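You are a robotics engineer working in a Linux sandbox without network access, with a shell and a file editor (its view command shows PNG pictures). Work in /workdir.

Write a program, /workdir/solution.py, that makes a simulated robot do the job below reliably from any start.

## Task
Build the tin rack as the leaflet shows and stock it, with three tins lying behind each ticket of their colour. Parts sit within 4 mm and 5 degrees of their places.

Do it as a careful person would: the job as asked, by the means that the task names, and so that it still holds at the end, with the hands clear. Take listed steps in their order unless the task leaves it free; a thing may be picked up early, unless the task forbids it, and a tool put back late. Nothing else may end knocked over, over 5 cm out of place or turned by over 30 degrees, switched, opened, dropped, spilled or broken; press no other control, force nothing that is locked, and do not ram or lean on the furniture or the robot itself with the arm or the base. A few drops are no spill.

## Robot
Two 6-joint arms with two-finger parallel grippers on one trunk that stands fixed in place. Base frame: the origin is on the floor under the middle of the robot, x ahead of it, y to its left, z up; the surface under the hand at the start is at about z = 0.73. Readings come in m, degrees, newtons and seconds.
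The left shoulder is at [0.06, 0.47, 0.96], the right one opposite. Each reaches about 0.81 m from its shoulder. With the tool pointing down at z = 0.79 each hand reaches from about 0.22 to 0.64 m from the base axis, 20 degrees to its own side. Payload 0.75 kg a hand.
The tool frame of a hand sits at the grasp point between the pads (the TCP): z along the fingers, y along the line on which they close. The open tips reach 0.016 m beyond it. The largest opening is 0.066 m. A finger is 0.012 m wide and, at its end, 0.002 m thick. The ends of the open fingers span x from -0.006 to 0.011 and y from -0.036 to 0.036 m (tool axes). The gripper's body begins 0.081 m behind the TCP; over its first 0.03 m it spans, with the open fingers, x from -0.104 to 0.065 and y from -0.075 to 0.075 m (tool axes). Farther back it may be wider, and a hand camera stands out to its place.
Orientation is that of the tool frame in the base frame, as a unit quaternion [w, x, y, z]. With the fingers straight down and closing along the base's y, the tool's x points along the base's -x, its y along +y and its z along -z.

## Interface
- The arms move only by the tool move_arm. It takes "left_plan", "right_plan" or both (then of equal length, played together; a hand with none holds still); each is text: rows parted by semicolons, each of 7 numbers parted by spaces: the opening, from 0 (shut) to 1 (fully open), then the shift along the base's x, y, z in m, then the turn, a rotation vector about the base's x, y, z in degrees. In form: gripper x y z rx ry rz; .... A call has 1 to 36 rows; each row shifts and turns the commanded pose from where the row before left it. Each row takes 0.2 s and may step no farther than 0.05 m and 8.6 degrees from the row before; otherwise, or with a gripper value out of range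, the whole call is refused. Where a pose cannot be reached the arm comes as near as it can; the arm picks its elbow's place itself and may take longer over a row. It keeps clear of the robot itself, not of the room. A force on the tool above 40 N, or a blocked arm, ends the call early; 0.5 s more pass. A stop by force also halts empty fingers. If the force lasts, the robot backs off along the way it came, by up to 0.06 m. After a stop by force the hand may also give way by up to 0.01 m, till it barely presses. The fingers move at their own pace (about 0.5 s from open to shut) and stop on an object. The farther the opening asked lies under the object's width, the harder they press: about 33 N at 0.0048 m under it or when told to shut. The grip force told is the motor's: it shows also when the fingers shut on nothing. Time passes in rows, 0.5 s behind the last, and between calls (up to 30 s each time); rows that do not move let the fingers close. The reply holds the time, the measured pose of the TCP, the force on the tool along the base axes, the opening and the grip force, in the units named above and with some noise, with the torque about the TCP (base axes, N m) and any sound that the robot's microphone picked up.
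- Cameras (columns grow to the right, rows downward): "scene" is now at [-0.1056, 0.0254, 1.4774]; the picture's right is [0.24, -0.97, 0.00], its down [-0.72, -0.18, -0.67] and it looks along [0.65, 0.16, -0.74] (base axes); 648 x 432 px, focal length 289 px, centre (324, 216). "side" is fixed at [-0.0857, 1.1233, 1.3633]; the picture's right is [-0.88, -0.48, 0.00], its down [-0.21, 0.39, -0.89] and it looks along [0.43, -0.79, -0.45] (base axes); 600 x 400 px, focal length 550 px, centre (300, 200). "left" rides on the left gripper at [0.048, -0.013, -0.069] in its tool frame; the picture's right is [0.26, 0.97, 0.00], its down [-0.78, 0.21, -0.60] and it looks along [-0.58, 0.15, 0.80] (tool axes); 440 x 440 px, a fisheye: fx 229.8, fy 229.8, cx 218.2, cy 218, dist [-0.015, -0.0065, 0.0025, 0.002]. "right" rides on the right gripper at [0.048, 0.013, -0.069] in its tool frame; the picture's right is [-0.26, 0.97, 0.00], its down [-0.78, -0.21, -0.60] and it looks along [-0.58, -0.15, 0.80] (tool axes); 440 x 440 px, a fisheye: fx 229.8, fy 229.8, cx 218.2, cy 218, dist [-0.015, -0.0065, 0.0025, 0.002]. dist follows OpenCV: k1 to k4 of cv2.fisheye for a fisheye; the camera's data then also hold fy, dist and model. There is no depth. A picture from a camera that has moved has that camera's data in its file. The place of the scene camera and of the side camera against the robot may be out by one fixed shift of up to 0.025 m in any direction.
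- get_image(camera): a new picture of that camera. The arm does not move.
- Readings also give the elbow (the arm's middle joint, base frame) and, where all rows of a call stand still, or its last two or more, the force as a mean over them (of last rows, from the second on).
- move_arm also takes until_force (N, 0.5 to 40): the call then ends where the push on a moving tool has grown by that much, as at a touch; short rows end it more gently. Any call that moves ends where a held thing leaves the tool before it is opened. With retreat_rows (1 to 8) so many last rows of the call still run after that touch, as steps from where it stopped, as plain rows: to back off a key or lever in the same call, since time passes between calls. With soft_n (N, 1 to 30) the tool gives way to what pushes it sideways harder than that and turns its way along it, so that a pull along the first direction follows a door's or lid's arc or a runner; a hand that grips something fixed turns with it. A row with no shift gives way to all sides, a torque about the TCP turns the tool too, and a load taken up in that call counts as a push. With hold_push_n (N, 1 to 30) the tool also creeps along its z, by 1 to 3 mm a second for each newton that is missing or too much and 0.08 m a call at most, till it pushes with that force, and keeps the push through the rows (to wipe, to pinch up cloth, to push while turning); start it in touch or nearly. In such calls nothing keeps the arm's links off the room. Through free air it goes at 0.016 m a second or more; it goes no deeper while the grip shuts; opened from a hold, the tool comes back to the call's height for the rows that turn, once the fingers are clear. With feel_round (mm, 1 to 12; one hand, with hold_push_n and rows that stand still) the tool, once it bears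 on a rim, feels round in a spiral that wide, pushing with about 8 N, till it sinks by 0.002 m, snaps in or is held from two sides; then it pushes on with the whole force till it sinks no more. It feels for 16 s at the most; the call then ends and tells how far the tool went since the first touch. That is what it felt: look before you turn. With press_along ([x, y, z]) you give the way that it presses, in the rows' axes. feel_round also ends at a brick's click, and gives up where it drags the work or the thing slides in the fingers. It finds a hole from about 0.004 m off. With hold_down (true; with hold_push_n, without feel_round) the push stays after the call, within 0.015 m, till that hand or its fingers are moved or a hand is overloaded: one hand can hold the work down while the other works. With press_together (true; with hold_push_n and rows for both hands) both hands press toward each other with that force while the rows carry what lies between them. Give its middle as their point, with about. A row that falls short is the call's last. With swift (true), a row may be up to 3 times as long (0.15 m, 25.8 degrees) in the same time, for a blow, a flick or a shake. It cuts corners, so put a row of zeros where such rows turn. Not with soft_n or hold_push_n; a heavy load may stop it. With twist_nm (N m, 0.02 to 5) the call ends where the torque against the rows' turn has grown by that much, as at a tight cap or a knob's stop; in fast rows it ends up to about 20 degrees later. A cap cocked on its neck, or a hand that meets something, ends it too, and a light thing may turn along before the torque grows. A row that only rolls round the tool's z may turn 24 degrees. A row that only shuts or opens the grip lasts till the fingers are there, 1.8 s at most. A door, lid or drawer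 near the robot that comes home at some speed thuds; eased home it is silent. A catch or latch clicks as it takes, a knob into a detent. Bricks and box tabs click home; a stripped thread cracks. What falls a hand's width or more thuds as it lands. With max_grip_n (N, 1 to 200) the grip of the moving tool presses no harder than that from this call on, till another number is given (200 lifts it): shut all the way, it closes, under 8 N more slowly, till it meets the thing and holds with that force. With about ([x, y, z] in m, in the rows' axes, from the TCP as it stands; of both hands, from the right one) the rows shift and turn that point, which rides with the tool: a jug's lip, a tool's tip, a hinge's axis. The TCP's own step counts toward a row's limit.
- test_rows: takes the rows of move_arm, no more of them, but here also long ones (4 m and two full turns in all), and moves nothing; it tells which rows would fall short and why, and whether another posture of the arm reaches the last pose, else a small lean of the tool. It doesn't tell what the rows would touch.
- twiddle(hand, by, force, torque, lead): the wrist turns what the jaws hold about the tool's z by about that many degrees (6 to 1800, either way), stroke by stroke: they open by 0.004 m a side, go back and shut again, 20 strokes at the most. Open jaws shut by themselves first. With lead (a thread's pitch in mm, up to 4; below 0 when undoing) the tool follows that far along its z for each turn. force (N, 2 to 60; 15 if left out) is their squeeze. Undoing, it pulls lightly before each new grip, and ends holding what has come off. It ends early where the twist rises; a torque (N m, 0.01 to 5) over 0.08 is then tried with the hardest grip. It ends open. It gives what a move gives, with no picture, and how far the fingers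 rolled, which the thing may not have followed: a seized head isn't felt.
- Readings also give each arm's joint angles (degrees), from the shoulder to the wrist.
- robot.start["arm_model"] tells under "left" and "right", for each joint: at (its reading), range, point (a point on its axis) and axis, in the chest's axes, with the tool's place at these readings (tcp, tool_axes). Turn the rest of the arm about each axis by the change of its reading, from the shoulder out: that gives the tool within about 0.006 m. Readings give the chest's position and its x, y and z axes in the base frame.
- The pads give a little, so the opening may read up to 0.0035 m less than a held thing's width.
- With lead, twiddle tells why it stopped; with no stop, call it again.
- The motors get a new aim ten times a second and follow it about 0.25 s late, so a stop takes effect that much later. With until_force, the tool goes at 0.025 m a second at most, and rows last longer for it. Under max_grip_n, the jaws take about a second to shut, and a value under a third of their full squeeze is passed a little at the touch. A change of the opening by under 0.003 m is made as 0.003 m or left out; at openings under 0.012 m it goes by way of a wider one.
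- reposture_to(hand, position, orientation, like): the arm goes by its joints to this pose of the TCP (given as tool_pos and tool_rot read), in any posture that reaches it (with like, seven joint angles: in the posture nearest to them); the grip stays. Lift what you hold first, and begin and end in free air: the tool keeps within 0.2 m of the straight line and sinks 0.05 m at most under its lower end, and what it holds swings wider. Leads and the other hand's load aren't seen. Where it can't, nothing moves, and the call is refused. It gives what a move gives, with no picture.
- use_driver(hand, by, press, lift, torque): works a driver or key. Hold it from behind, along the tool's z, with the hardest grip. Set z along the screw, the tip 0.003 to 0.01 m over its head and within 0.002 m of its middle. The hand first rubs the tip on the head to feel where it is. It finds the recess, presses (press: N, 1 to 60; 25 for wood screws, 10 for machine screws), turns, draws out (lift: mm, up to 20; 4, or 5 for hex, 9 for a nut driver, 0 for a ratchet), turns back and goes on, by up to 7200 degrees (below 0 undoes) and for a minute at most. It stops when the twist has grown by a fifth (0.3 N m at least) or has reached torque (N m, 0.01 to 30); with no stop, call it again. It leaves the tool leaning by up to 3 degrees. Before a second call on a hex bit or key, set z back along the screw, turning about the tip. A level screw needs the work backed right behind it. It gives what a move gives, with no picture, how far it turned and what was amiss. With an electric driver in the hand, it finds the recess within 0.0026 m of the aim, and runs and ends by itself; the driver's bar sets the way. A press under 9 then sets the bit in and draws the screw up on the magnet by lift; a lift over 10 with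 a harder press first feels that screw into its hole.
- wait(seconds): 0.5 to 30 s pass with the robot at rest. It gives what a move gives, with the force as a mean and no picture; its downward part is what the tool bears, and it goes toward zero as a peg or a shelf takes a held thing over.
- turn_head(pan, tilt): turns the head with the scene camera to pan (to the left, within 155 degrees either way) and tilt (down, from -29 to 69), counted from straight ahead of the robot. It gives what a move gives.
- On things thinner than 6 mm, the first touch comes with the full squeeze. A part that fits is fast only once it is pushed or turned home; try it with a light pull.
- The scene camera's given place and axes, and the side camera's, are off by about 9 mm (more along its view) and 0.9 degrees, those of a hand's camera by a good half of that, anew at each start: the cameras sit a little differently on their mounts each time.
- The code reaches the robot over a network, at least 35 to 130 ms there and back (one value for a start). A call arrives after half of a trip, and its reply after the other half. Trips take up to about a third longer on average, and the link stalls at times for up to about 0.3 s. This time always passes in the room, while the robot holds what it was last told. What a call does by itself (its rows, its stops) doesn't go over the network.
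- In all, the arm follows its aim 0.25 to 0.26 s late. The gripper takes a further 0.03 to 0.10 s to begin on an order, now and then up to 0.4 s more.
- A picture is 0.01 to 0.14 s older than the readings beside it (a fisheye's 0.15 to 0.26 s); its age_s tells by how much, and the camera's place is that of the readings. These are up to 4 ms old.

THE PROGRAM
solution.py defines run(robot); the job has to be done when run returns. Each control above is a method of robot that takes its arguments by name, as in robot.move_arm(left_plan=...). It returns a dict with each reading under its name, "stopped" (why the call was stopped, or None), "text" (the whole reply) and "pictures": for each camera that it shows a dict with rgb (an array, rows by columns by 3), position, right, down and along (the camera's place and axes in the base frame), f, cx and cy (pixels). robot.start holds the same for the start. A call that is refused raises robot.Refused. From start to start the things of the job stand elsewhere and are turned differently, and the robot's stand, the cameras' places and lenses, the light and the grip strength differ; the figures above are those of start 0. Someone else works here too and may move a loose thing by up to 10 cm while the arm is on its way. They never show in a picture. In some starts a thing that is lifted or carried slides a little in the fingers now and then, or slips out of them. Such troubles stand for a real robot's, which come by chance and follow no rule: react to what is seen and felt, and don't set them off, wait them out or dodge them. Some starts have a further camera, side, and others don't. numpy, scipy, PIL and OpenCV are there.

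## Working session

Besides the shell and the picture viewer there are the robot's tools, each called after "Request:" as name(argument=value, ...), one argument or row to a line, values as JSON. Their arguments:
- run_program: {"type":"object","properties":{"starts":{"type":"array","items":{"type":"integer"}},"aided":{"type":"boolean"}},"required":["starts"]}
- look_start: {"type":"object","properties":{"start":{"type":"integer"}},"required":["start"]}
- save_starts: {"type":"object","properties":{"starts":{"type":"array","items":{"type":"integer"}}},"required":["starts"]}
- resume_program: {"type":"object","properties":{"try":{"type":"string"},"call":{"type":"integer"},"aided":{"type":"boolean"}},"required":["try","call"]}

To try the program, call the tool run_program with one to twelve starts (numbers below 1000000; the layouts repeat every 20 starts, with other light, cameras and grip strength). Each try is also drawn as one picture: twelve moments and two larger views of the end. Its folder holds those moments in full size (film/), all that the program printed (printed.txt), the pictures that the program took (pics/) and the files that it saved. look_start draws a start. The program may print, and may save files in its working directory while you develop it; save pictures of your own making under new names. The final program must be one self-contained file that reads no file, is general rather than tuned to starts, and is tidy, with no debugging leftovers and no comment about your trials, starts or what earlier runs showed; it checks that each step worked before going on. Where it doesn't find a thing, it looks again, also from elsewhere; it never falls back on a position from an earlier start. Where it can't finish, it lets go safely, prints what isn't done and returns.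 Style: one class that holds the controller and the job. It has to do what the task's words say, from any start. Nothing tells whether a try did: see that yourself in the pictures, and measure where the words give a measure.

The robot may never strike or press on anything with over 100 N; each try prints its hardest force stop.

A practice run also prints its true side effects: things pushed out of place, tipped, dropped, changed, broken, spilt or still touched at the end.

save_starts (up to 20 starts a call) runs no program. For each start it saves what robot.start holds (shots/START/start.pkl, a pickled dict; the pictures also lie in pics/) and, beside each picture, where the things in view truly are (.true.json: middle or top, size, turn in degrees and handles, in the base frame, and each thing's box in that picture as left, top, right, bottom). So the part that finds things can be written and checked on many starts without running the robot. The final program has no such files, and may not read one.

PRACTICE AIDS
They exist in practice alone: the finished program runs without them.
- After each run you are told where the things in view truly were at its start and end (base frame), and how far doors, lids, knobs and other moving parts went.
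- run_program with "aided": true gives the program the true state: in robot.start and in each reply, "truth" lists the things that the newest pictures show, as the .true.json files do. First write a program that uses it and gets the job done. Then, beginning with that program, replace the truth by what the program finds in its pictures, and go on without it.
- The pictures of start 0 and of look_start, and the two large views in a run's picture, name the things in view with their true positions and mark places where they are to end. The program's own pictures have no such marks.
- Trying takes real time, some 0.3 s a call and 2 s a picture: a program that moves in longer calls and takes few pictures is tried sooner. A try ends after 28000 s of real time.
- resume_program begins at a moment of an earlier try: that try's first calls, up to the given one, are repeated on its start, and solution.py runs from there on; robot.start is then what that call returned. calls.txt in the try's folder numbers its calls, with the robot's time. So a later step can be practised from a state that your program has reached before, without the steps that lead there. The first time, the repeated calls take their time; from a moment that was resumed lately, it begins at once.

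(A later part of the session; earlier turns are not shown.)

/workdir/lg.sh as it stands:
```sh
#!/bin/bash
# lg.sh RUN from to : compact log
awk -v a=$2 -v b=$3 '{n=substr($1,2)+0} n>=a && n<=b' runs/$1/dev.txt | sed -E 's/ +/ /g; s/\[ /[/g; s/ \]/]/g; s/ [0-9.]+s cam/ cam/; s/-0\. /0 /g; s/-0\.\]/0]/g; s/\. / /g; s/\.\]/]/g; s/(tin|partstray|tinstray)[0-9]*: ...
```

Request:
run_program(
  starts=[76,107,67,127,147,61,62,64,65,68,69,74],
)

```text
start 76: the program ran to its end; ended at 1071 s after 515 calls; force stops 0; side effects: none; picture: runs/014_start76/film.png
truly, at the start (base frame, m): tin rack base middle [0.537, 0.101, 0.738], turned -90.0 degrees; ramp middle [0.36, 0.417, 0.763], turned 180.0 degrees; tomato ticket middle [0.438, 0.277, 0.752], turned 0.0 degrees; small tomato puree tin middle [0.444, -0.215, 0.761], turned -90.0 degrees; small tomato puree tin middle [0.36, -0.125, 0.761], turned -90.0 degrees; small tomato puree tin middle [0.528, -0.305, 0.761], turned -90.0 degrees; ramp middle [0.438, 0.417, 0.763], turned 180.0 degrees; peas ticket middle [0.516, 0.277, 0.752], turned 0.0 degrees; small garden pea tin middle [0.36, -0.305, 0.761], turned -90.0 degrees; small garden pea tin middle [0.528, -0.125, 0.761], turned -90.0 degrees; small garden pea tin middle [0.444, -0.125, 0.761], turned -90.0 degrees; ramp middle [0.516, 0.417, 0.763], turned 180.0 degrees; milk ticket middle [0.36, 0.277, 0.752], turned 0.0 degrees; small milk tin middle [0.528, -0.215, 0.761], turned -90.0 degrees; small milk tin middle [0.444, -0.305, 0.761], turned -90.0 degrees; small milk tin middle [0.36, -0.215, 0.761], turned -90.0 degrees
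truly, at the end (base frame, m): tin rack base middle [0.505, 0.105, 0.738], turned -85.0 degrees; ramp middle [0.501, 0.186, 0.763], turned -85.0 degrees; tomato ticket middle [0.4, 0.179, 0.796], turned -85.0 degrees; small tomato puree tin middle [0.486, 0.185, 0.793], turned -85.0 degrees; small tomato puree tin middle [0.433, 0.18, 0.784], turned -85.0 degrees; small tomato puree tin middle [0.539, 0.187, 0.803], turned -85.0 degrees; ramp middle [0.514, 0.024, 0.763], turned -86.0 degrees; peas ticket middle [0.407, 0.097, 0.796], turned -85.0 degrees; small garden pea tin middle [0.439, 0.101, 0.784], turned -85.0 degrees; small garden pea tin middle [0.545, 0.108, 0.803], turned -85.0 degrees; small garden pea tin middle [0.492, 0.104, 0.793], turned -85.0 degrees; ramp middle [0.507, 0.105, 0.763], turned -85.0 degrees; milk ticket middle [0.413, 0.017, 0.796], turned -86.0 degrees; small milk tin middle [0.551, 0.027, 0.803], turned -86.0 degrees; small milk tin middle [0.499, 0.022, 0.793], turned -86.0 degrees; small milk tin middle [0.446, 0.019, 0.784], turned -86.0 degrees
all done
cpu 125 pics 181 slide base@39

start 107: the program ran to its end; ended at 1068 s after 530 calls; force stops 0; side effects: none; picture: runs/014_start107/film.png
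truly, at the start (base frame, m): tin rack base middle [0.56, -0.002, 0.738], turned -91.0 degrees; ramp middle [0.41, 0.317, 0.763], turned 180.0 degrees; tomato ticket middle [0.488, 0.177, 0.752], turned 0.0 degrees; small tomato puree tin middle [0.49, -0.312, 0.761], turned -91.0 degrees; small tomato puree tin middle [0.407, -0.22, 0.761], turned -91.0 degrees; small tomato puree tin middle [0.572, -0.403, 0.761], turned -91.0 degrees; ramp middle [0.488, 0.317, 0.763], turned 180.0 degrees; peas ticket middle [0.566, 0.177, 0.752], turned 0.0 degrees; small garden pea tin middle [0.404, -0.4, 0.761], turned -91.0 degrees; small garden pea tin middle [0.575, -0.223, 0.761], turned -91.0 degrees; small garden pea tin middle [0.491, -0.222, 0.761], turned -91.0 degrees; ramp middle [0.566, 0.317, 0.763], turned 180.0 degrees; milk ticket middle [0.41, 0.177, 0.752], turned 0.0 degrees; small milk tin middle [0.574, -0.313, 0.761], turned -91.0 degrees; small milk tin middle [0.488, -0.402, 0.761], turned -91.0 degrees; small milk tin middle [0.406, -0.31, 0.761], turned -91.0 degrees
truly, at the end (base frame, m): tin rack base middle [0.533, 0.0, 0.738], turned -97.0 degrees; ramp middle [0.535, -0.001, 0.763], turned -98.0 degrees; tomato ticket middle [0.446, 0.094, 0.796], turned -97.0 degrees; small tomato puree tin middle [0.531, 0.081, 0.793], turned -98.0 degrees; small tomato puree tin middle [0.478, 0.087, 0.784], turned -98.0 degrees; small tomato puree tin middle [0.584, 0.077, 0.803], turned -98.0 degrees; ramp middle [0.525, -0.08, 0.763], turned -97.0 degrees; peas ticket middle [0.435, 0.013, 0.796], turned -97.0 degrees; small garden pea tin middle [0.467, 0.006, 0.784], turned -98.0 degrees; small garden pea tin middle [0.572, -0.008, 0.803],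 turned -98.0 degrees; small garden pea tin middle [0.519, -0.001, 0.793], turned -98.0 degrees; ramp middle [0.546, 0.08, 0.763], turned -98.0 degrees; milk ticket middle [0.424, -0.067, 0.796], turned -98.0 degrees; small milk tin middle [0.562, -0.086, 0.803], turned -98.0 degrees; small milk tin middle [0.509, -0.08, 0.793], turned -98.0 degrees; small milk tin middle [0.457, -0.072, 0.784], turned -98.0 degrees
all done
cpu 124 pics 184 slide base@39 slide parts tray@122 slide parts tray@154 slide tins tray@165 slide tins tray@195

start 67: the program ran to its end; ended at 1194 s after 578 calls; force stops 0; side effects: none; picture: runs/014_start67/film.png
truly, at the start (base frame, m): tin rack base middle [0.56, -0.002, 0.738], turned -91.0 degrees; ramp middle [0.41, 0.317, 0.763], turned 180.0 degrees; tomato ticket middle [0.488, 0.177, 0.752], turned 0.0 degrees; small tomato puree tin middle [0.49, -0.312, 0.761], turned -91.0 degrees; small tomato puree tin middle [0.407, -0.22, 0.761], turned -91.0 degrees; small tomato puree tin middle [0.572, -0.403, 0.761], turned -91.0 degrees; ramp middle [0.488, 0.317, 0.763], turned 180.0 degrees; peas ticket middle [0.566, 0.177, 0.752], turned 0.0 degrees; small garden pea tin middle [0.404, -0.4, 0.761], turned -91.0 degrees; small garden pea tin middle [0.575, -0.223, 0.761], turned -91.0 degrees; small garden pea tin middle [0.491, -0.222, 0.761], turned -91.0 degrees; ramp middle [0.566, 0.317, 0.763], turned 180.0 degrees; milk ticket middle [0.41, 0.177, 0.752], turned 0.0 degrees; small milk tin middle [0.574, -0.313, 0.761], turned -91.0 degrees; small milk tin middle [0.488, -0.402, 0.761], turned -91.0 degrees; small milk tin middle [0.406, -0.31, 0.761], turned -91.0 degrees
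truly, at the end (base frame, m): tin rack base middle [0.532, -0.001, 0.738], turned -97.0 degrees; ramp middle [0.525, -0.081, 0.763], turned -97.0 degrees; tomato ticket middle [0.444, 0.092, 0.796], turned -97.0 degrees; small tomato puree tin middle [0.53, 0.082, 0.793], turned -97.0 degrees; small tomato puree tin middle [0.477, 0.087, 0.784], turned -97.0 degrees; small tomato puree tin middle [0.583, 0.077, 0.803], turned -97.0 degrees; ramp middle [0.535, -0.001, 0.763], turned -97.0 degrees; peas ticket middle [0.434, 0.012, 0.796], turned -98.0 degrees; small garden pea tin middle [0.467, 0.008, 0.784], turned -97.0 degrees; small garden pea tin middle [0.572, -0.007, 0.803], turned -97.0 degrees; small garden pea tin middle [0.519, -0.001, 0.793], turned -97.0 degrees; ramp middle [0.545, 0.079, 0.763], turned -97.0 degrees; milk ticket middle [0.424, -0.069, 0.796], turned -97.0 degrees; small milk tin middle [0.562, -0.086, 0.803], turned -97.0 degrees; small milk tin middle [0.509, -0.08, 0.793], turned -97.0 degrees; small milk tin middle [0.457, -0.072, 0.784], turned -97.0 degrees
all done
cpu 145 pics 202 slide base@39 slide parts tray@141 slide parts tray@173 slide tins tray@184 slide tins tray@217 search ticket 7@329 slip tin 18@522 search tin 18@529

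start 127: the program ran to its end; ended at 1126 s after 538 calls; force stops 0; side effects: none; picture: runs/014_start127/film.png
truly, at the start (base frame, m): tin rack base middle [0.56, -0.002, 0.738], turned -91.0 degrees; ramp middle [0.41, 0.317, 0.763], turned 180.0 degrees; tomato ticket middle [0.488, 0.177, 0.752], turned 0.0 degrees; small tomato puree tin middle [0.49, -0.312, 0.761], turned -91.0 degrees; small tomato puree tin middle [0.407, -0.22, 0.761], turned -91.0 degrees; small tomato puree tin middle [0.572, -0.403, 0.761], turned -91.0 degrees; ramp middle [0.488, 0.317, 0.763], turned 180.0 degrees; peas ticket middle [0.566, 0.177, 0.752], turned 0.0 degrees; small garden pea tin middle [0.404, -0.4, 0.761], turned -91.0 degrees; small garden pea tin middle [0.575, -0.223, 0.761], turned -91.0 degrees; small garden pea tin middle [0.491, -0.222, 0.761], turned -91.0 degrees; ramp middle [0.566, 0.317, 0.763], turned 180.0 degrees; milk ticket middle [0.41, 0.177, 0.752], turned 0.0 degrees; small milk tin middle [0.574, -0.313, 0.761], turned -91.0 degrees; small milk tin middle [0.488, -0.402, 0.761], turned -91.0 degrees; small milk tin middle [0.406, -0.31, 0.761], turned -91.0 degrees
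truly, at the end (base frame, m): tin rack base middle [0.533, -0.001, 0.738], turned -98.0 degrees; ramp middle [0.524, -0.081, 0.763], turned -98.0 degrees; tomato ticket middle [0.446, 0.093, 0.796], turned -98.0 degrees; small tomato puree tin middle [0.531, 0.079, 0.793], turned -98.0 degrees; small tomato puree tin middle [0.478, 0.087, 0.784], turned -98.0 degrees; small tomato puree tin middle [0.583, 0.075, 0.803], turned -98.0 degrees; ramp middle [0.535, -0.001, 0.763], turned -98.0 degrees; peas ticket middle [0.434, 0.013, 0.796], turned -98.0 degrees; small garden pea tin middle [0.467, 0.007, 0.784], turned -98.0 degrees; small garden pea tin middle [0.572, -0.007, 0.803], turned -98.0 degrees; small garden pea tin middle [0.519, 0.003, 0.793], turned -98.0 degrees; ramp middle [0.546, 0.079, 0.763], turned -98.0 degrees; milk ticket middle [0.423, -0.068, 0.796], turned -98.0 degrees; small milk tin middle [0.561, -0.087, 0.803], turned -98.0 degrees; small milk tin middle [0.508, -0.079, 0.793], turned -98.0 degrees; small milk tin middle [0.456, -0.072, 0.784], turned -98.0 degrees
all done
cpu 144 pics 188 slide base@39 slide parts tray@123 slide parts tray@155 slide tins tray@167 slide tins tray@197 search ticket 7@303

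start 147: the program ran to its end; ended at 1225 s after 571 calls; force stops 0; side effects: none; picture: runs/014_start147/film.png
truly, at the start (base frame, m): tin rack base middle [0.56, -0.002, 0.738], turned -91.0 degrees; ramp middle [0.41, 0.317, 0.763], turned 180.0 degrees; tomato ticket middle [0.488, 0.177, 0.752], turned 0.0 degrees; small tomato puree tin middle [0.49, -0.312, 0.761], turned -91.0 degrees; small tomato puree tin middle [0.407, -0.22, 0.761], turned -91.0 degrees; small tomato puree tin middle [0.572, -0.403, 0.761], turned -91.0 degrees; ramp middle [0.488, 0.317, 0.763], turned 180.0 degrees; peas ticket middle [0.566, 0.177, 0.752], turned 0.0 degrees; small garden pea tin middle [0.404, -0.4, 0.761], turned -91.0 degrees; small garden pea tin middle [0.575, -0.223, 0.761], turned -91.0 degrees; small garden pea tin middle [0.491, -0.222, 0.761], turned -91.0 degrees; ramp middle [0.566, 0.317, 0.763], turned 180.0 degrees; milk ticket middle [0.41, 0.177, 0.752], turned 0.0 degrees; small milk tin middle [0.574, -0.313, 0.761], turned -91.0 degrees; small milk tin middle [0.488, -0.402, 0.761], turned -91.0 degrees; small milk tin middle [0.406, -0.31, 0.761], turned -91.0 degrees
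truly, at the end (base frame, m): tin rack base middle [0.532, 0.0, 0.738], turned -97.0 degrees; ramp middle [0.525, -0.081, 0.763], turned -97.0 degrees; tomato ticket middle [0.444, 0.094, 0.796], turned -97.0 degrees; small tomato puree tin middle [0.529, 0.082, 0.793], turned -97.0 degrees; small tomato puree tin middle [0.476, 0.088, 0.784], turned -97.0 degrees; small tomato puree tin middle [0.582, 0.077, 0.803], turned -97.0 degrees; ramp middle [0.534, 0.0, 0.763], turned -98.0 degrees; peas ticket middle [0.434, 0.013, 0.796], turned -97.0 degrees; small garden pea tin middle [0.466, 0.008, 0.784], turned -98.0 degrees; small garden pea tin middle [0.571, -0.007, 0.803], turned -98.0 degrees; small garden pea tin middle [0.519, 0.002, 0.793], turned -98.0 degrees; ramp middle [0.545, 0.08, 0.763], turned -97.0 degrees; milk ticket middle [0.424, -0.068, 0.796], turned -98.0 degrees; small milk tin middle [0.561, -0.088, 0.803], turned -97.0 degrees; small milk tin middle [0.509, -0.078, 0.793], turned -97.0 degrees; small milk tin middle [0.457, -0.072, 0.784], turned -97.0 degrees
all done
cpu 174 pics 199 slide base@39 search ramp 3@75 slide parts tray@150 slide parts tray@182 slide tins tray@194 slide tins tray@224 search ticket 7@316

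start 61: the program ran to its end; ended at 839 s after 430 calls; force stops 0; side effects: none; picture: runs/014_start61/film.png
truly, at the start (base frame, m): tin rack base middle [0.437, 0.041, 0.738], turned -86.0 degrees; ramp middle [0.31, 0.367, 0.763], turned 180.0 degrees; tomato ticket middle [0.388, 0.227, 0.752], turned 0.0 degrees; small tomato puree tin middle [0.386, -0.292, 0.761], turned -92.0 degrees; small tomato puree tin middle [0.306, -0.199, 0.761], turned -92.0 degrees; small tomato puree tin middle [0.467, -0.385, 0.761], turned -92.0 degrees; ramp middle [0.388, 0.367, 0.763], turned 180.0 degrees; peas ticket middle [0.466, 0.227, 0.752], turned 0.0 degrees; small garden pea tin middle [0.299, -0.379, 0.761], turned -92.0 degrees; small garden pea tin middle [0.474, -0.205, 0.761], turned -92.0 degrees; small garden pea tin middle [0.39, -0.202, 0.761], turned -92.0 degrees; ramp middle [0.466, 0.367, 0.763], turned 180.0 degrees; milk ticket middle [0.31, 0.227, 0.752], turned 0.0 degrees; small milk tin middle [0.47, -0.295, 0.761], turned -92.0 degrees; small milk tin middle [0.383, -0.382, 0.761], turned -92.0 degrees; small milk tin middle [0.302, -0.289, 0.761], turned -92.0 degrees
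truly, at the end (base frame, m): tin rack base middle [0.437, 0.041, 0.738], turned -86.0 degrees; ramp middle [0.434, 0.123, 0.763], turned -86.0 degrees; tomato ticket middle [0.333, 0.117, 0.796], turned -86.0 degrees; small tomato puree tin middle [0.418, 0.123, 0.793], turned -86.0 degrees; small tomato puree tin middle [0.471, 0.125, 0.803], turned -87.0 degrees; small tomato puree tin middle [0.365, 0.116, 0.784], turned -86.0 degrees; ramp middle [0.444, -0.039, 0.763], turned -86.0 degrees; peas ticket middle [0.338, 0.036, 0.796], turned -86.0 degrees; small garden pea tin middle [0.476, 0.044, 0.803], turned -87.0 degrees; small garden pea tin middle [0.423, 0.04, 0.793], turned -87.0 degrees; small garden pea tin middle [0.371, 0.037, 0.784], turned -87.0 degrees; ramp middle [0.439, 0.042, 0.763], turned -87.0 degrees; milk ticket middle [0.343, -0.045, 0.796], turned -86.0 degrees; small milk tin middle [0.481, -0.038, 0.803], turned -87.0 degrees; small milk tin middle [0.428, -0.04, 0.793], turned -87.0 degrees; small milk tin middle [0.375, -0.044, 0.784], turned -86.0 degrees
all done
cpu 123 pics 155

start 62: the program ran to its end; ended at 1086 s after 539 calls; force stops 0; side effects: none; picture: runs/014_start62/film.png
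truly, at the start (base frame, m): tin rack base middle [0.544, 0.149, 0.738], turned -90.0 degrees; ramp middle [0.36, 0.467, 0.763], turned 180.0 degrees; tomato ticket middle [0.438, 0.327, 0.752], turned 0.0 degrees; small tomato puree tin middle [0.438, -0.16, 0.761], turned -92.0 degrees; small tomato puree tin middle [0.358, -0.067, 0.761], turned -92.0 degrees; small tomato puree tin middle [0.519, -0.254, 0.761], turned -92.0 degrees; ramp middle [0.438, 0.467, 0.763], turned 180.0 degrees; peas ticket middle [0.516, 0.327, 0.752], turned 0.0 degrees; small garden pea tin middle [0.351, -0.247, 0.761], turned -92.0 degrees; small garden pea tin middle [0.526, -0.074, 0.761], turned -92.0 degrees; small garden pea tin middle [0.442, -0.07, 0.761], turned -92.0 degrees; ramp middle [0.516, 0.467, 0.763], turned 180.0 degrees; milk ticket middle [0.36, 0.327, 0.752], turned 0.0 degrees; small milk tin middle [0.522, -0.164, 0.761], turned -92.0 degrees; small milk tin middle [0.435, -0.25, 0.761], turned -92.0 degrees; small milk tin middle [0.354, -0.157, 0.761], turned -92.0 degrees
truly, at the end (base frame, m): tin rack base middle [0.511, 0.153, 0.738], turned -86.0 degrees; ramp middle [0.508, 0.234, 0.763], turned -87.0 degrees; tomato ticket middle [0.407, 0.228, 0.796], turned -87.0 degrees; small tomato puree tin middle [0.493, 0.232, 0.793], turned -87.0 degrees; small tomato puree tin middle [0.44, 0.229, 0.784], turned -87.0 degrees; small tomato puree tin middle [0.546, 0.236, 0.803], turned -87.0 degrees; ramp middle [0.514, 0.153, 0.763], turned -87.0 degrees; peas ticket middle [0.412, 0.148, 0.796], turned -87.0 degrees; small garden pea tin middle [0.498, 0.151, 0.793], turned -87.0 degrees; small garden pea tin middle [0.551, 0.155, 0.803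], turned -87.0 degrees; small garden pea tin middle [0.445, 0.15, 0.784], turned -87.0 degrees; ramp middle [0.518, 0.072, 0.763], turned -87.0 degrees; milk ticket middle [0.418, 0.066, 0.796], turned -87.0 degrees; small milk tin middle [0.556, 0.073, 0.803], turned -87.0 degrees; small milk tin middle [0.503, 0.074, 0.793], turned -87.0 degrees; small milk tin middle [0.45, 0.068, 0.784], turned -87.0 degrees
all done
cpu 133 pics 192 slide base@39 slip tin 20@433 search tin 20@438

start 64: the program ran to its end; ended at 922 s after 465 calls; force stops 0; side effects: none; picture: runs/014_start64/film.png
truly, at the start (base frame, m): tin rack base middle [0.501, 0.048, 0.738], turned -92.0 degrees; ramp middle [0.36, 0.367, 0.763], turned 180.0 degrees; tomato ticket middle [0.438, 0.227, 0.752], turned 0.0 degrees; small tomato puree tin middle [0.426, -0.253, 0.761], turned -91.0 degrees; small tomato puree tin middle [0.343, -0.162, 0.761], turned -91.0 degrees; small tomato puree tin middle [0.509, -0.344, 0.761], turned -91.0 degrees; ramp middle [0.438, 0.367, 0.763], turned 180.0 degrees; peas ticket middle [0.516, 0.227, 0.752], turned 0.0 degrees; small garden pea tin middle [0.341, -0.342, 0.761], turned -91.0 degrees; small garden pea tin middle [0.511, -0.164, 0.761], turned -91.0 degrees; small garden pea tin middle [0.427, -0.163, 0.761], turned -91.0 degrees; ramp middle [0.516, 0.367, 0.763], turned 180.0 degrees; milk ticket middle [0.36, 0.227, 0.752], turned 0.0 degrees; small milk tin middle [0.51, -0.254, 0.761], turned -91.0 degrees; small milk tin middle [0.425, -0.343, 0.761], turned -91.0 degrees; small milk tin middle [0.342, -0.252, 0.761], turned -91.0 degrees
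truly, at the end (base frame, m): tin rack base middle [0.501, 0.048, 0.738], turned -92.0 degrees; ramp middle [0.5, -0.032, 0.763], turned -92.0 degrees; tomato ticket middle [0.404, 0.133, 0.796], turned -92.0 degrees; small tomato puree tin middle [0.49, 0.129, 0.793], turned -92.0 degrees; small tomato puree tin middle [0.437, 0.134, 0.784], turned -92.0 degrees; small tomato puree tin middle [0.543, 0.13, 0.803], turned -92.0 degrees; ramp middle [0.506, 0.129, 0.763], turned -92.0 degrees; peas ticket middle [0.402, 0.053, 0.796], turned -91.0 degrees; small garden pea tin middle [0.435, 0.049, 0.784], turned -92.0 degrees; small garden pea tin middle [0.541, 0.047, 0.803], turned -92.0 degrees; small garden pea tin middle [0.488, 0.046, 0.793], turned -92.0 degrees; ramp middle [0.503, 0.048, 0.763], turned -92.0 degrees; milk ticket middle [0.399, -0.03, 0.796], turned -92.0 degrees; small milk tin middle [0.485, -0.032, 0.793], turned -92.0 degrees; small milk tin middle [0.432, -0.03, 0.784], turned -92.0 degrees; small milk tin middle [0.538, -0.034, 0.803], turned -92.0 degrees
all done
cpu 121 pics 166

start 65: the program ran to its end; ended at 919 s after 443 calls; force stops 0; side effects: none; picture: runs/014_start65/film.png
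truly, at the start (base frame, m): tin rack base middle [0.452, 0.027, 0.738], turned -96.0 degrees; ramp middle [0.31, 0.367, 0.763], turned 180.0 degrees; tomato ticket middle [0.388, 0.227, 0.752], turned 0.0 degrees; small tomato puree tin middle [0.387, -0.289, 0.761], turned -93.0 degrees; small tomato puree tin middle [0.308, -0.195, 0.761], turned -93.0 degrees; small tomato puree tin middle [0.467, -0.383, 0.761], turned -93.0 degrees; ramp middle [0.388, 0.367, 0.763], turned 180.0 degrees; peas ticket middle [0.466, 0.227, 0.752], turned 0.0 degrees; small garden pea tin middle [0.299, -0.375, 0.761], turned -93.0 degrees; small garden pea tin middle [0.475, -0.203, 0.761], turned -93.0 degrees; small garden pea tin middle [0.392, -0.199, 0.761], turned -93.0 degrees; ramp middle [0.466, 0.367, 0.763], turned 180.0 degrees; milk ticket middle [0.31, 0.227, 0.752], turned 0.0 degrees; small milk tin middle [0.471, -0.293, 0.761], turned -93.0 degrees; small milk tin middle [0.383, -0.379, 0.761], turned -93.0 degrees; small milk tin middle [0.303, -0.285, 0.761], turned -93.0 degrees
truly, at the end (base frame, m): tin rack base middle [0.452, 0.027, 0.738], turned -96.0 degrees; ramp middle [0.446, -0.053, 0.763], turned -96.0 degrees; tomato ticket middle [0.362, 0.119, 0.796], turned -96.0 degrees; small tomato puree tin middle [0.447, 0.107, 0.793], turned -96.0 degrees; small tomato puree tin middle [0.5, 0.105, 0.803], turned -96.0 degrees; small tomato puree tin middle [0.394, 0.113, 0.784], turned -96.0 degrees; ramp middle [0.463, 0.107, 0.763], turned -96.0 degrees; peas ticket middle [0.353, 0.037, 0.796], turned -96.0 degrees; small garden pea tin middle [0.492, 0.021, 0.803], turned -96.0 degrees; small garden pea tin middle [0.439, 0.028, 0.793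], turned -96.0 degrees; small garden pea tin middle [0.386, 0.032, 0.784], turned -96.0 degrees; ramp middle [0.454, 0.027, 0.763], turned -96.0 degrees; milk ticket middle [0.345, -0.043, 0.796], turned -96.0 degrees; small milk tin middle [0.43, -0.053, 0.793], turned -96.0 degrees; small milk tin middle [0.378, -0.047, 0.784], turned -96.0 degrees; small milk tin middle [0.483, -0.057, 0.803], turned -96.0 degrees
all done
cpu 131 pics 161 search ticket 7@209

start 68: the program ran to its end; ended at 162 s after 62 calls; force stops 0; side effects: none; picture: runs/014_start68/film.png
truly, at the start (base frame, m): tin rack base middle [0.489, 0.031, 0.738], turned -89.0 degrees; ramp middle [0.31, 0.367, 0.763], turned 180.0 degrees; tomato ticket middle [0.388, 0.227, 0.752], turned 0.0 degrees; small tomato puree tin middle [0.388, -0.271, 0.761], turned -88.0 degrees; small tomato puree tin middle [0.3, -0.184, 0.761], turned -88.0 degrees; small tomato puree tin middle [0.475, -0.357, 0.761], turned -88.0 degrees; ramp middle [0.388, 0.367, 0.763], turned 180.0 degrees; peas ticket middle [0.466, 0.227, 0.752], turned 0.0 degrees; small garden pea tin middle [0.308, -0.364, 0.761], turned -88.0 degrees; small garden pea tin middle [0.468, -0.177, 0.761], turned -88.0 degrees; small garden pea tin middle [0.384, -0.181, 0.761], turned -88.0 degrees; ramp middle [0.466, 0.367, 0.763], turned 180.0 degrees; milk ticket middle [0.31, 0.227, 0.752], turned 0.0 degrees; small milk tin middle [0.472, -0.267, 0.761], turned -88.0 degrees; small milk tin middle [0.391, -0.361, 0.761], turned -88.0 degrees; small milk tin middle [0.304, -0.274, 0.761], turned -88.0 degrees
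truly, at the end (base frame, m): tin rack base middle [0.489, 0.032, 0.738], turned -89.0 degrees; ramp middle [0.358, 0.266, 0.768], turned -174.0 degrees; tomato ticket middle [0.433, 0.236, 0.735], turned -25.0 degrees; small tomato puree tin middle [0.388, -0.271, 0.761], turned -88.0 degrees; small tomato puree tin middle [0.3, -0.184, 0.761], turned -88.0 degrees; small tomato puree tin middle [0.475, -0.357, 0.761], turned -88.0 degrees; ramp middle [0.49, 0.113, 0.763], turned -89.0 degrees; peas ticket middle [0.471, 0.227, 0.752], turned 1.0 degrees; small garden pea tin middle [0.308, -0.364, 0.761], turned -88.0 degrees; small garden pea tin middle [0.468, -0.177, 0.761], turned -88.0 degrees; small garden pea tin middle [0.384, -0.181, 0.761], turned -88.0 degrees; ramp middle [0.466, 0.367, 0.763], turned 180.0 degrees; milk ticket middle [0.303, 0.228, 0.752], turned 0.0 degrees; small milk tin middle [0.472, -0.267, 0.761], turned -88.0 degrees; small milk tin middle [0.391, -0.361, 0.761], turned -88.0 degrees; small milk tin middle [0.304, -0.274, 0.761], turned -88.0 degrees
gave up: no hand can bring the ramp to its place
Not done: 2 x ramp
Not done: 4 x divider
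Not done: 1 x header
Not done: 1 x blue ticket
Not done: 1 x green ticket
Not done: 1 x red ticket
Not done: 1 x red tin
Not done: 1 x green tin
Not done: 1 x blue tin
Not done: 1 x red tin
Not done: 1 x green tin
Not done: 1 x blue tin
Not done: 1 x red tin
Not done: 1 x green tin
Not done: 1 x blue tin
cpu 47 pics 25 slip ramp 2@53 search ramp 2@58

start 69: the program ran to its end; ended at 1076 s after 507 calls; force stops 0; side effects: none; picture: runs/014_start69/film.png
truly, at the start (base frame, m): tin rack base middle [0.524, 0.09, 0.738], turned -90.0 degrees; ramp middle [0.36, 0.417, 0.763], turned 180.0 degrees; tomato ticket middle [0.438, 0.277, 0.752], turned 0.0 degrees; small tomato puree tin middle [0.429, -0.213, 0.761], turned -94.0 degrees; small tomato puree tin middle [0.35, -0.118, 0.761], turned -94.0 degrees; small tomato puree tin middle [0.507, -0.308, 0.761], turned -94.0 degrees; ramp middle [0.438, 0.417, 0.763], turned 180.0 degrees; peas ticket middle [0.516, 0.277, 0.752], turned 0.0 degrees; small garden pea tin middle [0.339, -0.298, 0.761], turned -94.0 degrees; small garden pea tin middle [0.518, -0.129, 0.761], turned -94.0 degrees; small garden pea tin middle [0.434, -0.124, 0.761], turned -94.0 degrees; ramp middle [0.516, 0.417, 0.763], turned 180.0 degrees; milk ticket middle [0.36, 0.277, 0.752], turned 0.0 degrees; small milk tin middle [0.512, -0.219, 0.761], turned -94.0 degrees; small milk tin middle [0.423, -0.303, 0.761], turned -94.0 degrees; small milk tin middle [0.345, -0.208, 0.761], turned -94.0 degrees
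truly, at the end (base frame, m): tin rack base middle [0.525, 0.09, 0.738], turned -90.0 degrees; ramp middle [0.527, 0.009, 0.763], turned -90.0 degrees; tomato ticket middle [0.425, 0.171, 0.796], turned -90.0 degrees; small tomato puree tin middle [0.511, 0.172, 0.793], turned -90.0 degrees; small tomato puree tin middle [0.458, 0.17, 0.784], turned -90.0 degrees; small tomato puree tin middle [0.564, 0.172, 0.803], turned -90.0 degrees; ramp middle [0.527, 0.172, 0.763], turned -90.0 degrees; peas ticket middle [0.425, 0.09, 0.796], turned -90.0 degrees; small garden pea tin middle [0.458, 0.089, 0.784], turned -90.0 degrees; small garden pea tin middle [0.564, 0.09, 0.803], turned -90.0 degrees; small garden pea tin middle [0.511, 0.092, 0.793], turned -90.0 degrees; ramp middle [0.527, 0.09, 0.763], turned -90.0 degrees; milk ticket middle [0.426, 0.009, 0.796], turned -90.0 degrees; small milk tin middle [0.511, 0.007, 0.793], turned -90.0 degrees; small milk tin middle [0.458, 0.006, 0.784], turned -90.0 degrees; small milk tin middle [0.564, 0.008, 0.803], turned -90.0 degrees
all done
cpu 181 pics 179 search header 21@178

start 74: the program ran to its end; ended at 951 s after 477 calls; force stops 0; side effects: none; picture: runs/014_start74/film.png
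truly, at the start (base frame, m): tin rack base middle [0.483, 0.04, 0.738], turned -86.0 degrees; ramp middle [0.31, 0.367, 0.763], turned 180.0 degrees; tomato ticket middle [0.388, 0.227, 0.752], turned 0.0 degrees; small tomato puree tin middle [0.387, -0.271, 0.761], turned -88.0 degrees; small tomato puree tin middle [0.299, -0.185, 0.761], turned -88.0 degrees; small tomato puree tin middle [0.474, -0.358, 0.761], turned -88.0 degrees; ramp middle [0.388, 0.367, 0.763], turned 180.0 degrees; peas ticket middle [0.466, 0.227, 0.752], turned 0.0 degrees; small garden pea tin middle [0.306, -0.365, 0.761], turned -88.0 degrees; small garden pea tin middle [0.467, -0.178, 0.761], turned -88.0 degrees; small garden pea tin middle [0.383, -0.181, 0.761], turned -88.0 degrees; ramp middle [0.466, 0.367, 0.763], turned 180.0 degrees; milk ticket middle [0.31, 0.227, 0.752], turned 0.0 degrees; small milk tin middle [0.471, -0.268, 0.761], turned -88.0 degrees; small milk tin middle [0.39, -0.361, 0.761], turned -88.0 degrees; small milk tin middle [0.303, -0.275, 0.761], turned -88.0 degrees
truly, at the end (base frame, m): tin rack base middle [0.483, 0.04, 0.738], turned -85.0 degrees; ramp middle [0.479, 0.122, 0.763], turned -86.0 degrees; tomato ticket middle [0.379, 0.114, 0.796], turned -86.0 degrees; small tomato puree tin middle [0.464, 0.12, 0.793], turned -86.0 degrees; small tomato puree tin middle [0.411, 0.117, 0.784], turned -86.0 degrees; small tomato puree tin middle [0.517, 0.125, 0.803], turned -86.0 degrees; ramp middle [0.491, -0.04, 0.763], turned -86.0 degrees; peas ticket middle [0.384, 0.032, 0.796], turned -85.0 degrees; small garden pea tin middle [0.522, 0.042, 0.803], turned -86.0 degrees; small garden pea tin middle [0.47, 0.038, 0.793],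 turned -86.0 degrees; small garden pea tin middle [0.417, 0.033, 0.784], turned -86.0 degrees; ramp middle [0.485, 0.041, 0.763], turned -85.0 degrees; milk ticket middle [0.391, -0.048, 0.796], turned -86.0 degrees; small milk tin middle [0.476, -0.043, 0.793], turned -86.0 degrees; small milk tin middle [0.423, -0.048, 0.784], turned -86.0 degrees; small milk tin middle [0.529, -0.04, 0.803], turned -86.0 degrees
all done
cpu 129 pics 175
```

```bash
cd /workdir; ./lg.sh 014_start68 35 70 220; cat runs/014_start68/printed.txt | tail -20
```

```text
[35 91] l move [512 115 792] err [0.1 0.3 1.9] [0.1 0 -0.1] F [1.1 -0.6 0.6] gap 49.5 off [0.1 0.4 23.9][0.1 0 -0.1]
[36 91] look right cam [-1.7 -0.6 -0.3][0.2 0.3 0.1] base:314/0.95 ramp3:136/0.81 ramp 3[0 0 -0.6][0.1 0.1 0] base[-0.3 -0.2 0][0 0 -0.1] off [0.1 0.4 23.3][0.1 0.1 -0.1]
[37 91] look left cam [0.2 0 -0.4][0 0 0] base:164/0.88 ramp3:120/0.94 ramp 3[0 0 0.4][0 -0.1 0] off [0.1 0.3 23.4][0.1 0 -0.1]
[38 94] l touch [510 115 774] err [0.7 -0.5 1] [-0.4 -0.4 0.2] F [-8.3 6.7 1.8] gap 49.5 off [-1.8 1.4 6.1][0.1 0.2 0.2]
[39 95] l touch [512 115 768] err [2.3 -1.5 7.2] [-0.5 -0.5 0.1] F [-2.3 0.6 8.1] gap 49.5 off [-0.2 0.4 0.3][0 0.1 0.1]
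[40 96] l touch [511 115 768] err [-0.4 0.1 0.3] [0.1 0.1 0] F [-7 6.2 -0.3] gap 49.5 
[42 99] l move [511 114 824] err [-0.2 -0.3 1.1] [-0.1 -0.1 0] F [3.2 -2.1 -4.2] gap 59.5 
[43 99] look right cam [0.1 0.1 -0.1][0 0 0] base:274/0.98 ramp3:123/0.85 ramp 3[0.5 -0.5 0.5][0.2 0.1 -0.3] base[-0.5 0.8 0][0 0 0.2] off [0.3 -0.1 0.8][0.2 0.2 -0.2]
[44 99] look left cam [0.3 0 0][0 0 0] base:316/0.89 ramp3:147/0.93 ramp 3[0 -0.1 0.1][-0.1 0 0.1] off [0.3 -0.2 0.9][0.1 0.2 -0.1]
[44 99] DONE ramp 3 [0 0 0][0 0 0] 43s
[44 99] MARK bring ramp 2 to y=-81
[44 99] TAKE left ramp 2 u38.5 y0.0 z26.0 p-30.0 roll 0
[45 105] l move [307 308 819] err [0.1 -0.3 0.3] [0.1 -0.2 0.1] F [1.5 -1.6 3.1] gap 62.5 
[46 105] look left cam [1.2 -1.1 -0.2][-0.1 0.2 -0.1] base:81/0.83 ramp2:119/0.92 ramp 2[0 -0.2 0][0 0 0] 
[47 107] l move [307 322 768] err [0.1 0.8 0.5] [0.1 0 0] F [0.6 -1 2.8] gap 62.5 
[48 108] took gap 49.5 force 33 u37.4 y0.0 z26.3 p-30.2
[49 110] l touch [306 323 796] err [-1.1 0.4 -1.4] [0.2 0.4 -0.1] F [2.8 -3.3 -7.8] gap 49.5 
[50 110] look left cam [-0.1 0 -0.2][0 0 -0.1] base:41/0.76 ramp2:73/0.93 ramp 2[-1 0 0.8][0.1 0.4 0.1] 
[51 117] r move [360 -521 1021] err [0.3 -0.3 1] [-0.2 -0.3 -0.2] F [6.8 -0.7 2.9] gap 66.0 
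[52 121] TEXT stopped in row 13 (left hand): the held thing left the tool; the commanded pose is now the measured one []
[53 121] l move [318 216 934] err [-48.7 147.9 7.2] [0.4 -5.5 -86.1] F [-1.9 0.7 -2.5] gap 0.0 FAILED 
[53 121] LOST ramp 2
[54 123] l move [317 216 973] err [-0.6 0.3 -0.8] [0.1 0.2 -0.1] F [-1 0.6 -3.9] gap 0.0 
[54 123] MARK search ramp 2
[55 126] l move [258 298 972] err [0.2 0.8 -0.8] [-0.2 0 0] F [0.3 -1.6 2.9] gap 65.7 
[56 126] look left cam [0.5 0.6 -0.3][0 0.1 0.1] base[-0.4 0.2 0][0 0 0.1] 
[56 126] best fit 40.9 [331.4 254.7 762.8][-73.3 40.3 -52.4]
[57 142] l move [261 253 926] err [-0.4 -0.1 0.1] [-0.1 -0.1 0.2] F [-0.3 -0.1 2] gap 65.7 
[58 142] look left cam [0.3 0 0.1][-0.2 0 0] base:119/0.82 divider9:38/0.29 divider10:28/0.32 
[58 142] best fit 18.9 [327.6 253.7 761.4][-73.9 39.5 -54.5]
[58 142] FOUND ramp 2 moved [37.1 7.1 -129.9][-46.3 73.9 -21.3] at [331 254.2 763.6][-73.7 40.3 -52.4]
[58 142] NOT DONE ramp 2 [-152.2 304.8 29.7][-73.4 41.2 -53.4] 43s
[58 142] GAVE UP no hand can bring the ramp to its place
[59 142] look left cam [0.1 -0.2 -0.1][0 0 0] base:114/0.70 divider9:38/0.37 divider10:28/0.32 base[2.8 -3.4 0][0 0 -0.2] 
[60 142] look right cam [-0.1 0.1 -0.9][-0.4 0.1 0] 
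[61 142] look scene cam [0.4 0 0.1][0 0 0] base:73/0.78 base[-0.6 0.3 0][0 0 -0.1] 
[62 162] l move [359 520 1019] err [-0.9 0 -1] [0.1 0.1 0] F [-5.2 -0.8 -4.1] gap 65.7 
[62 162] MARK end
gave up: no hand can bring the ramp to its place
Not done: 2 x ramp
Not done: 4 x divider
Not done: 1 x header
Not done: 1 x blue ticket
Not done: 1 x green ticket
Not done: 1 x red ticket
Not done: 1 x red tin
Not done: 1 x green tin
Not done: 1 x blue tin
Not done: 1 x red tin
Not done: 1 x green tin
Not done: 1 x blue tin
Not done: 1 x red tin
Not done: 1 x green tin
Not done: 1 x blue tin
cpu 47 pics 25 slip ramp 2@53 search ramp 2@58
```

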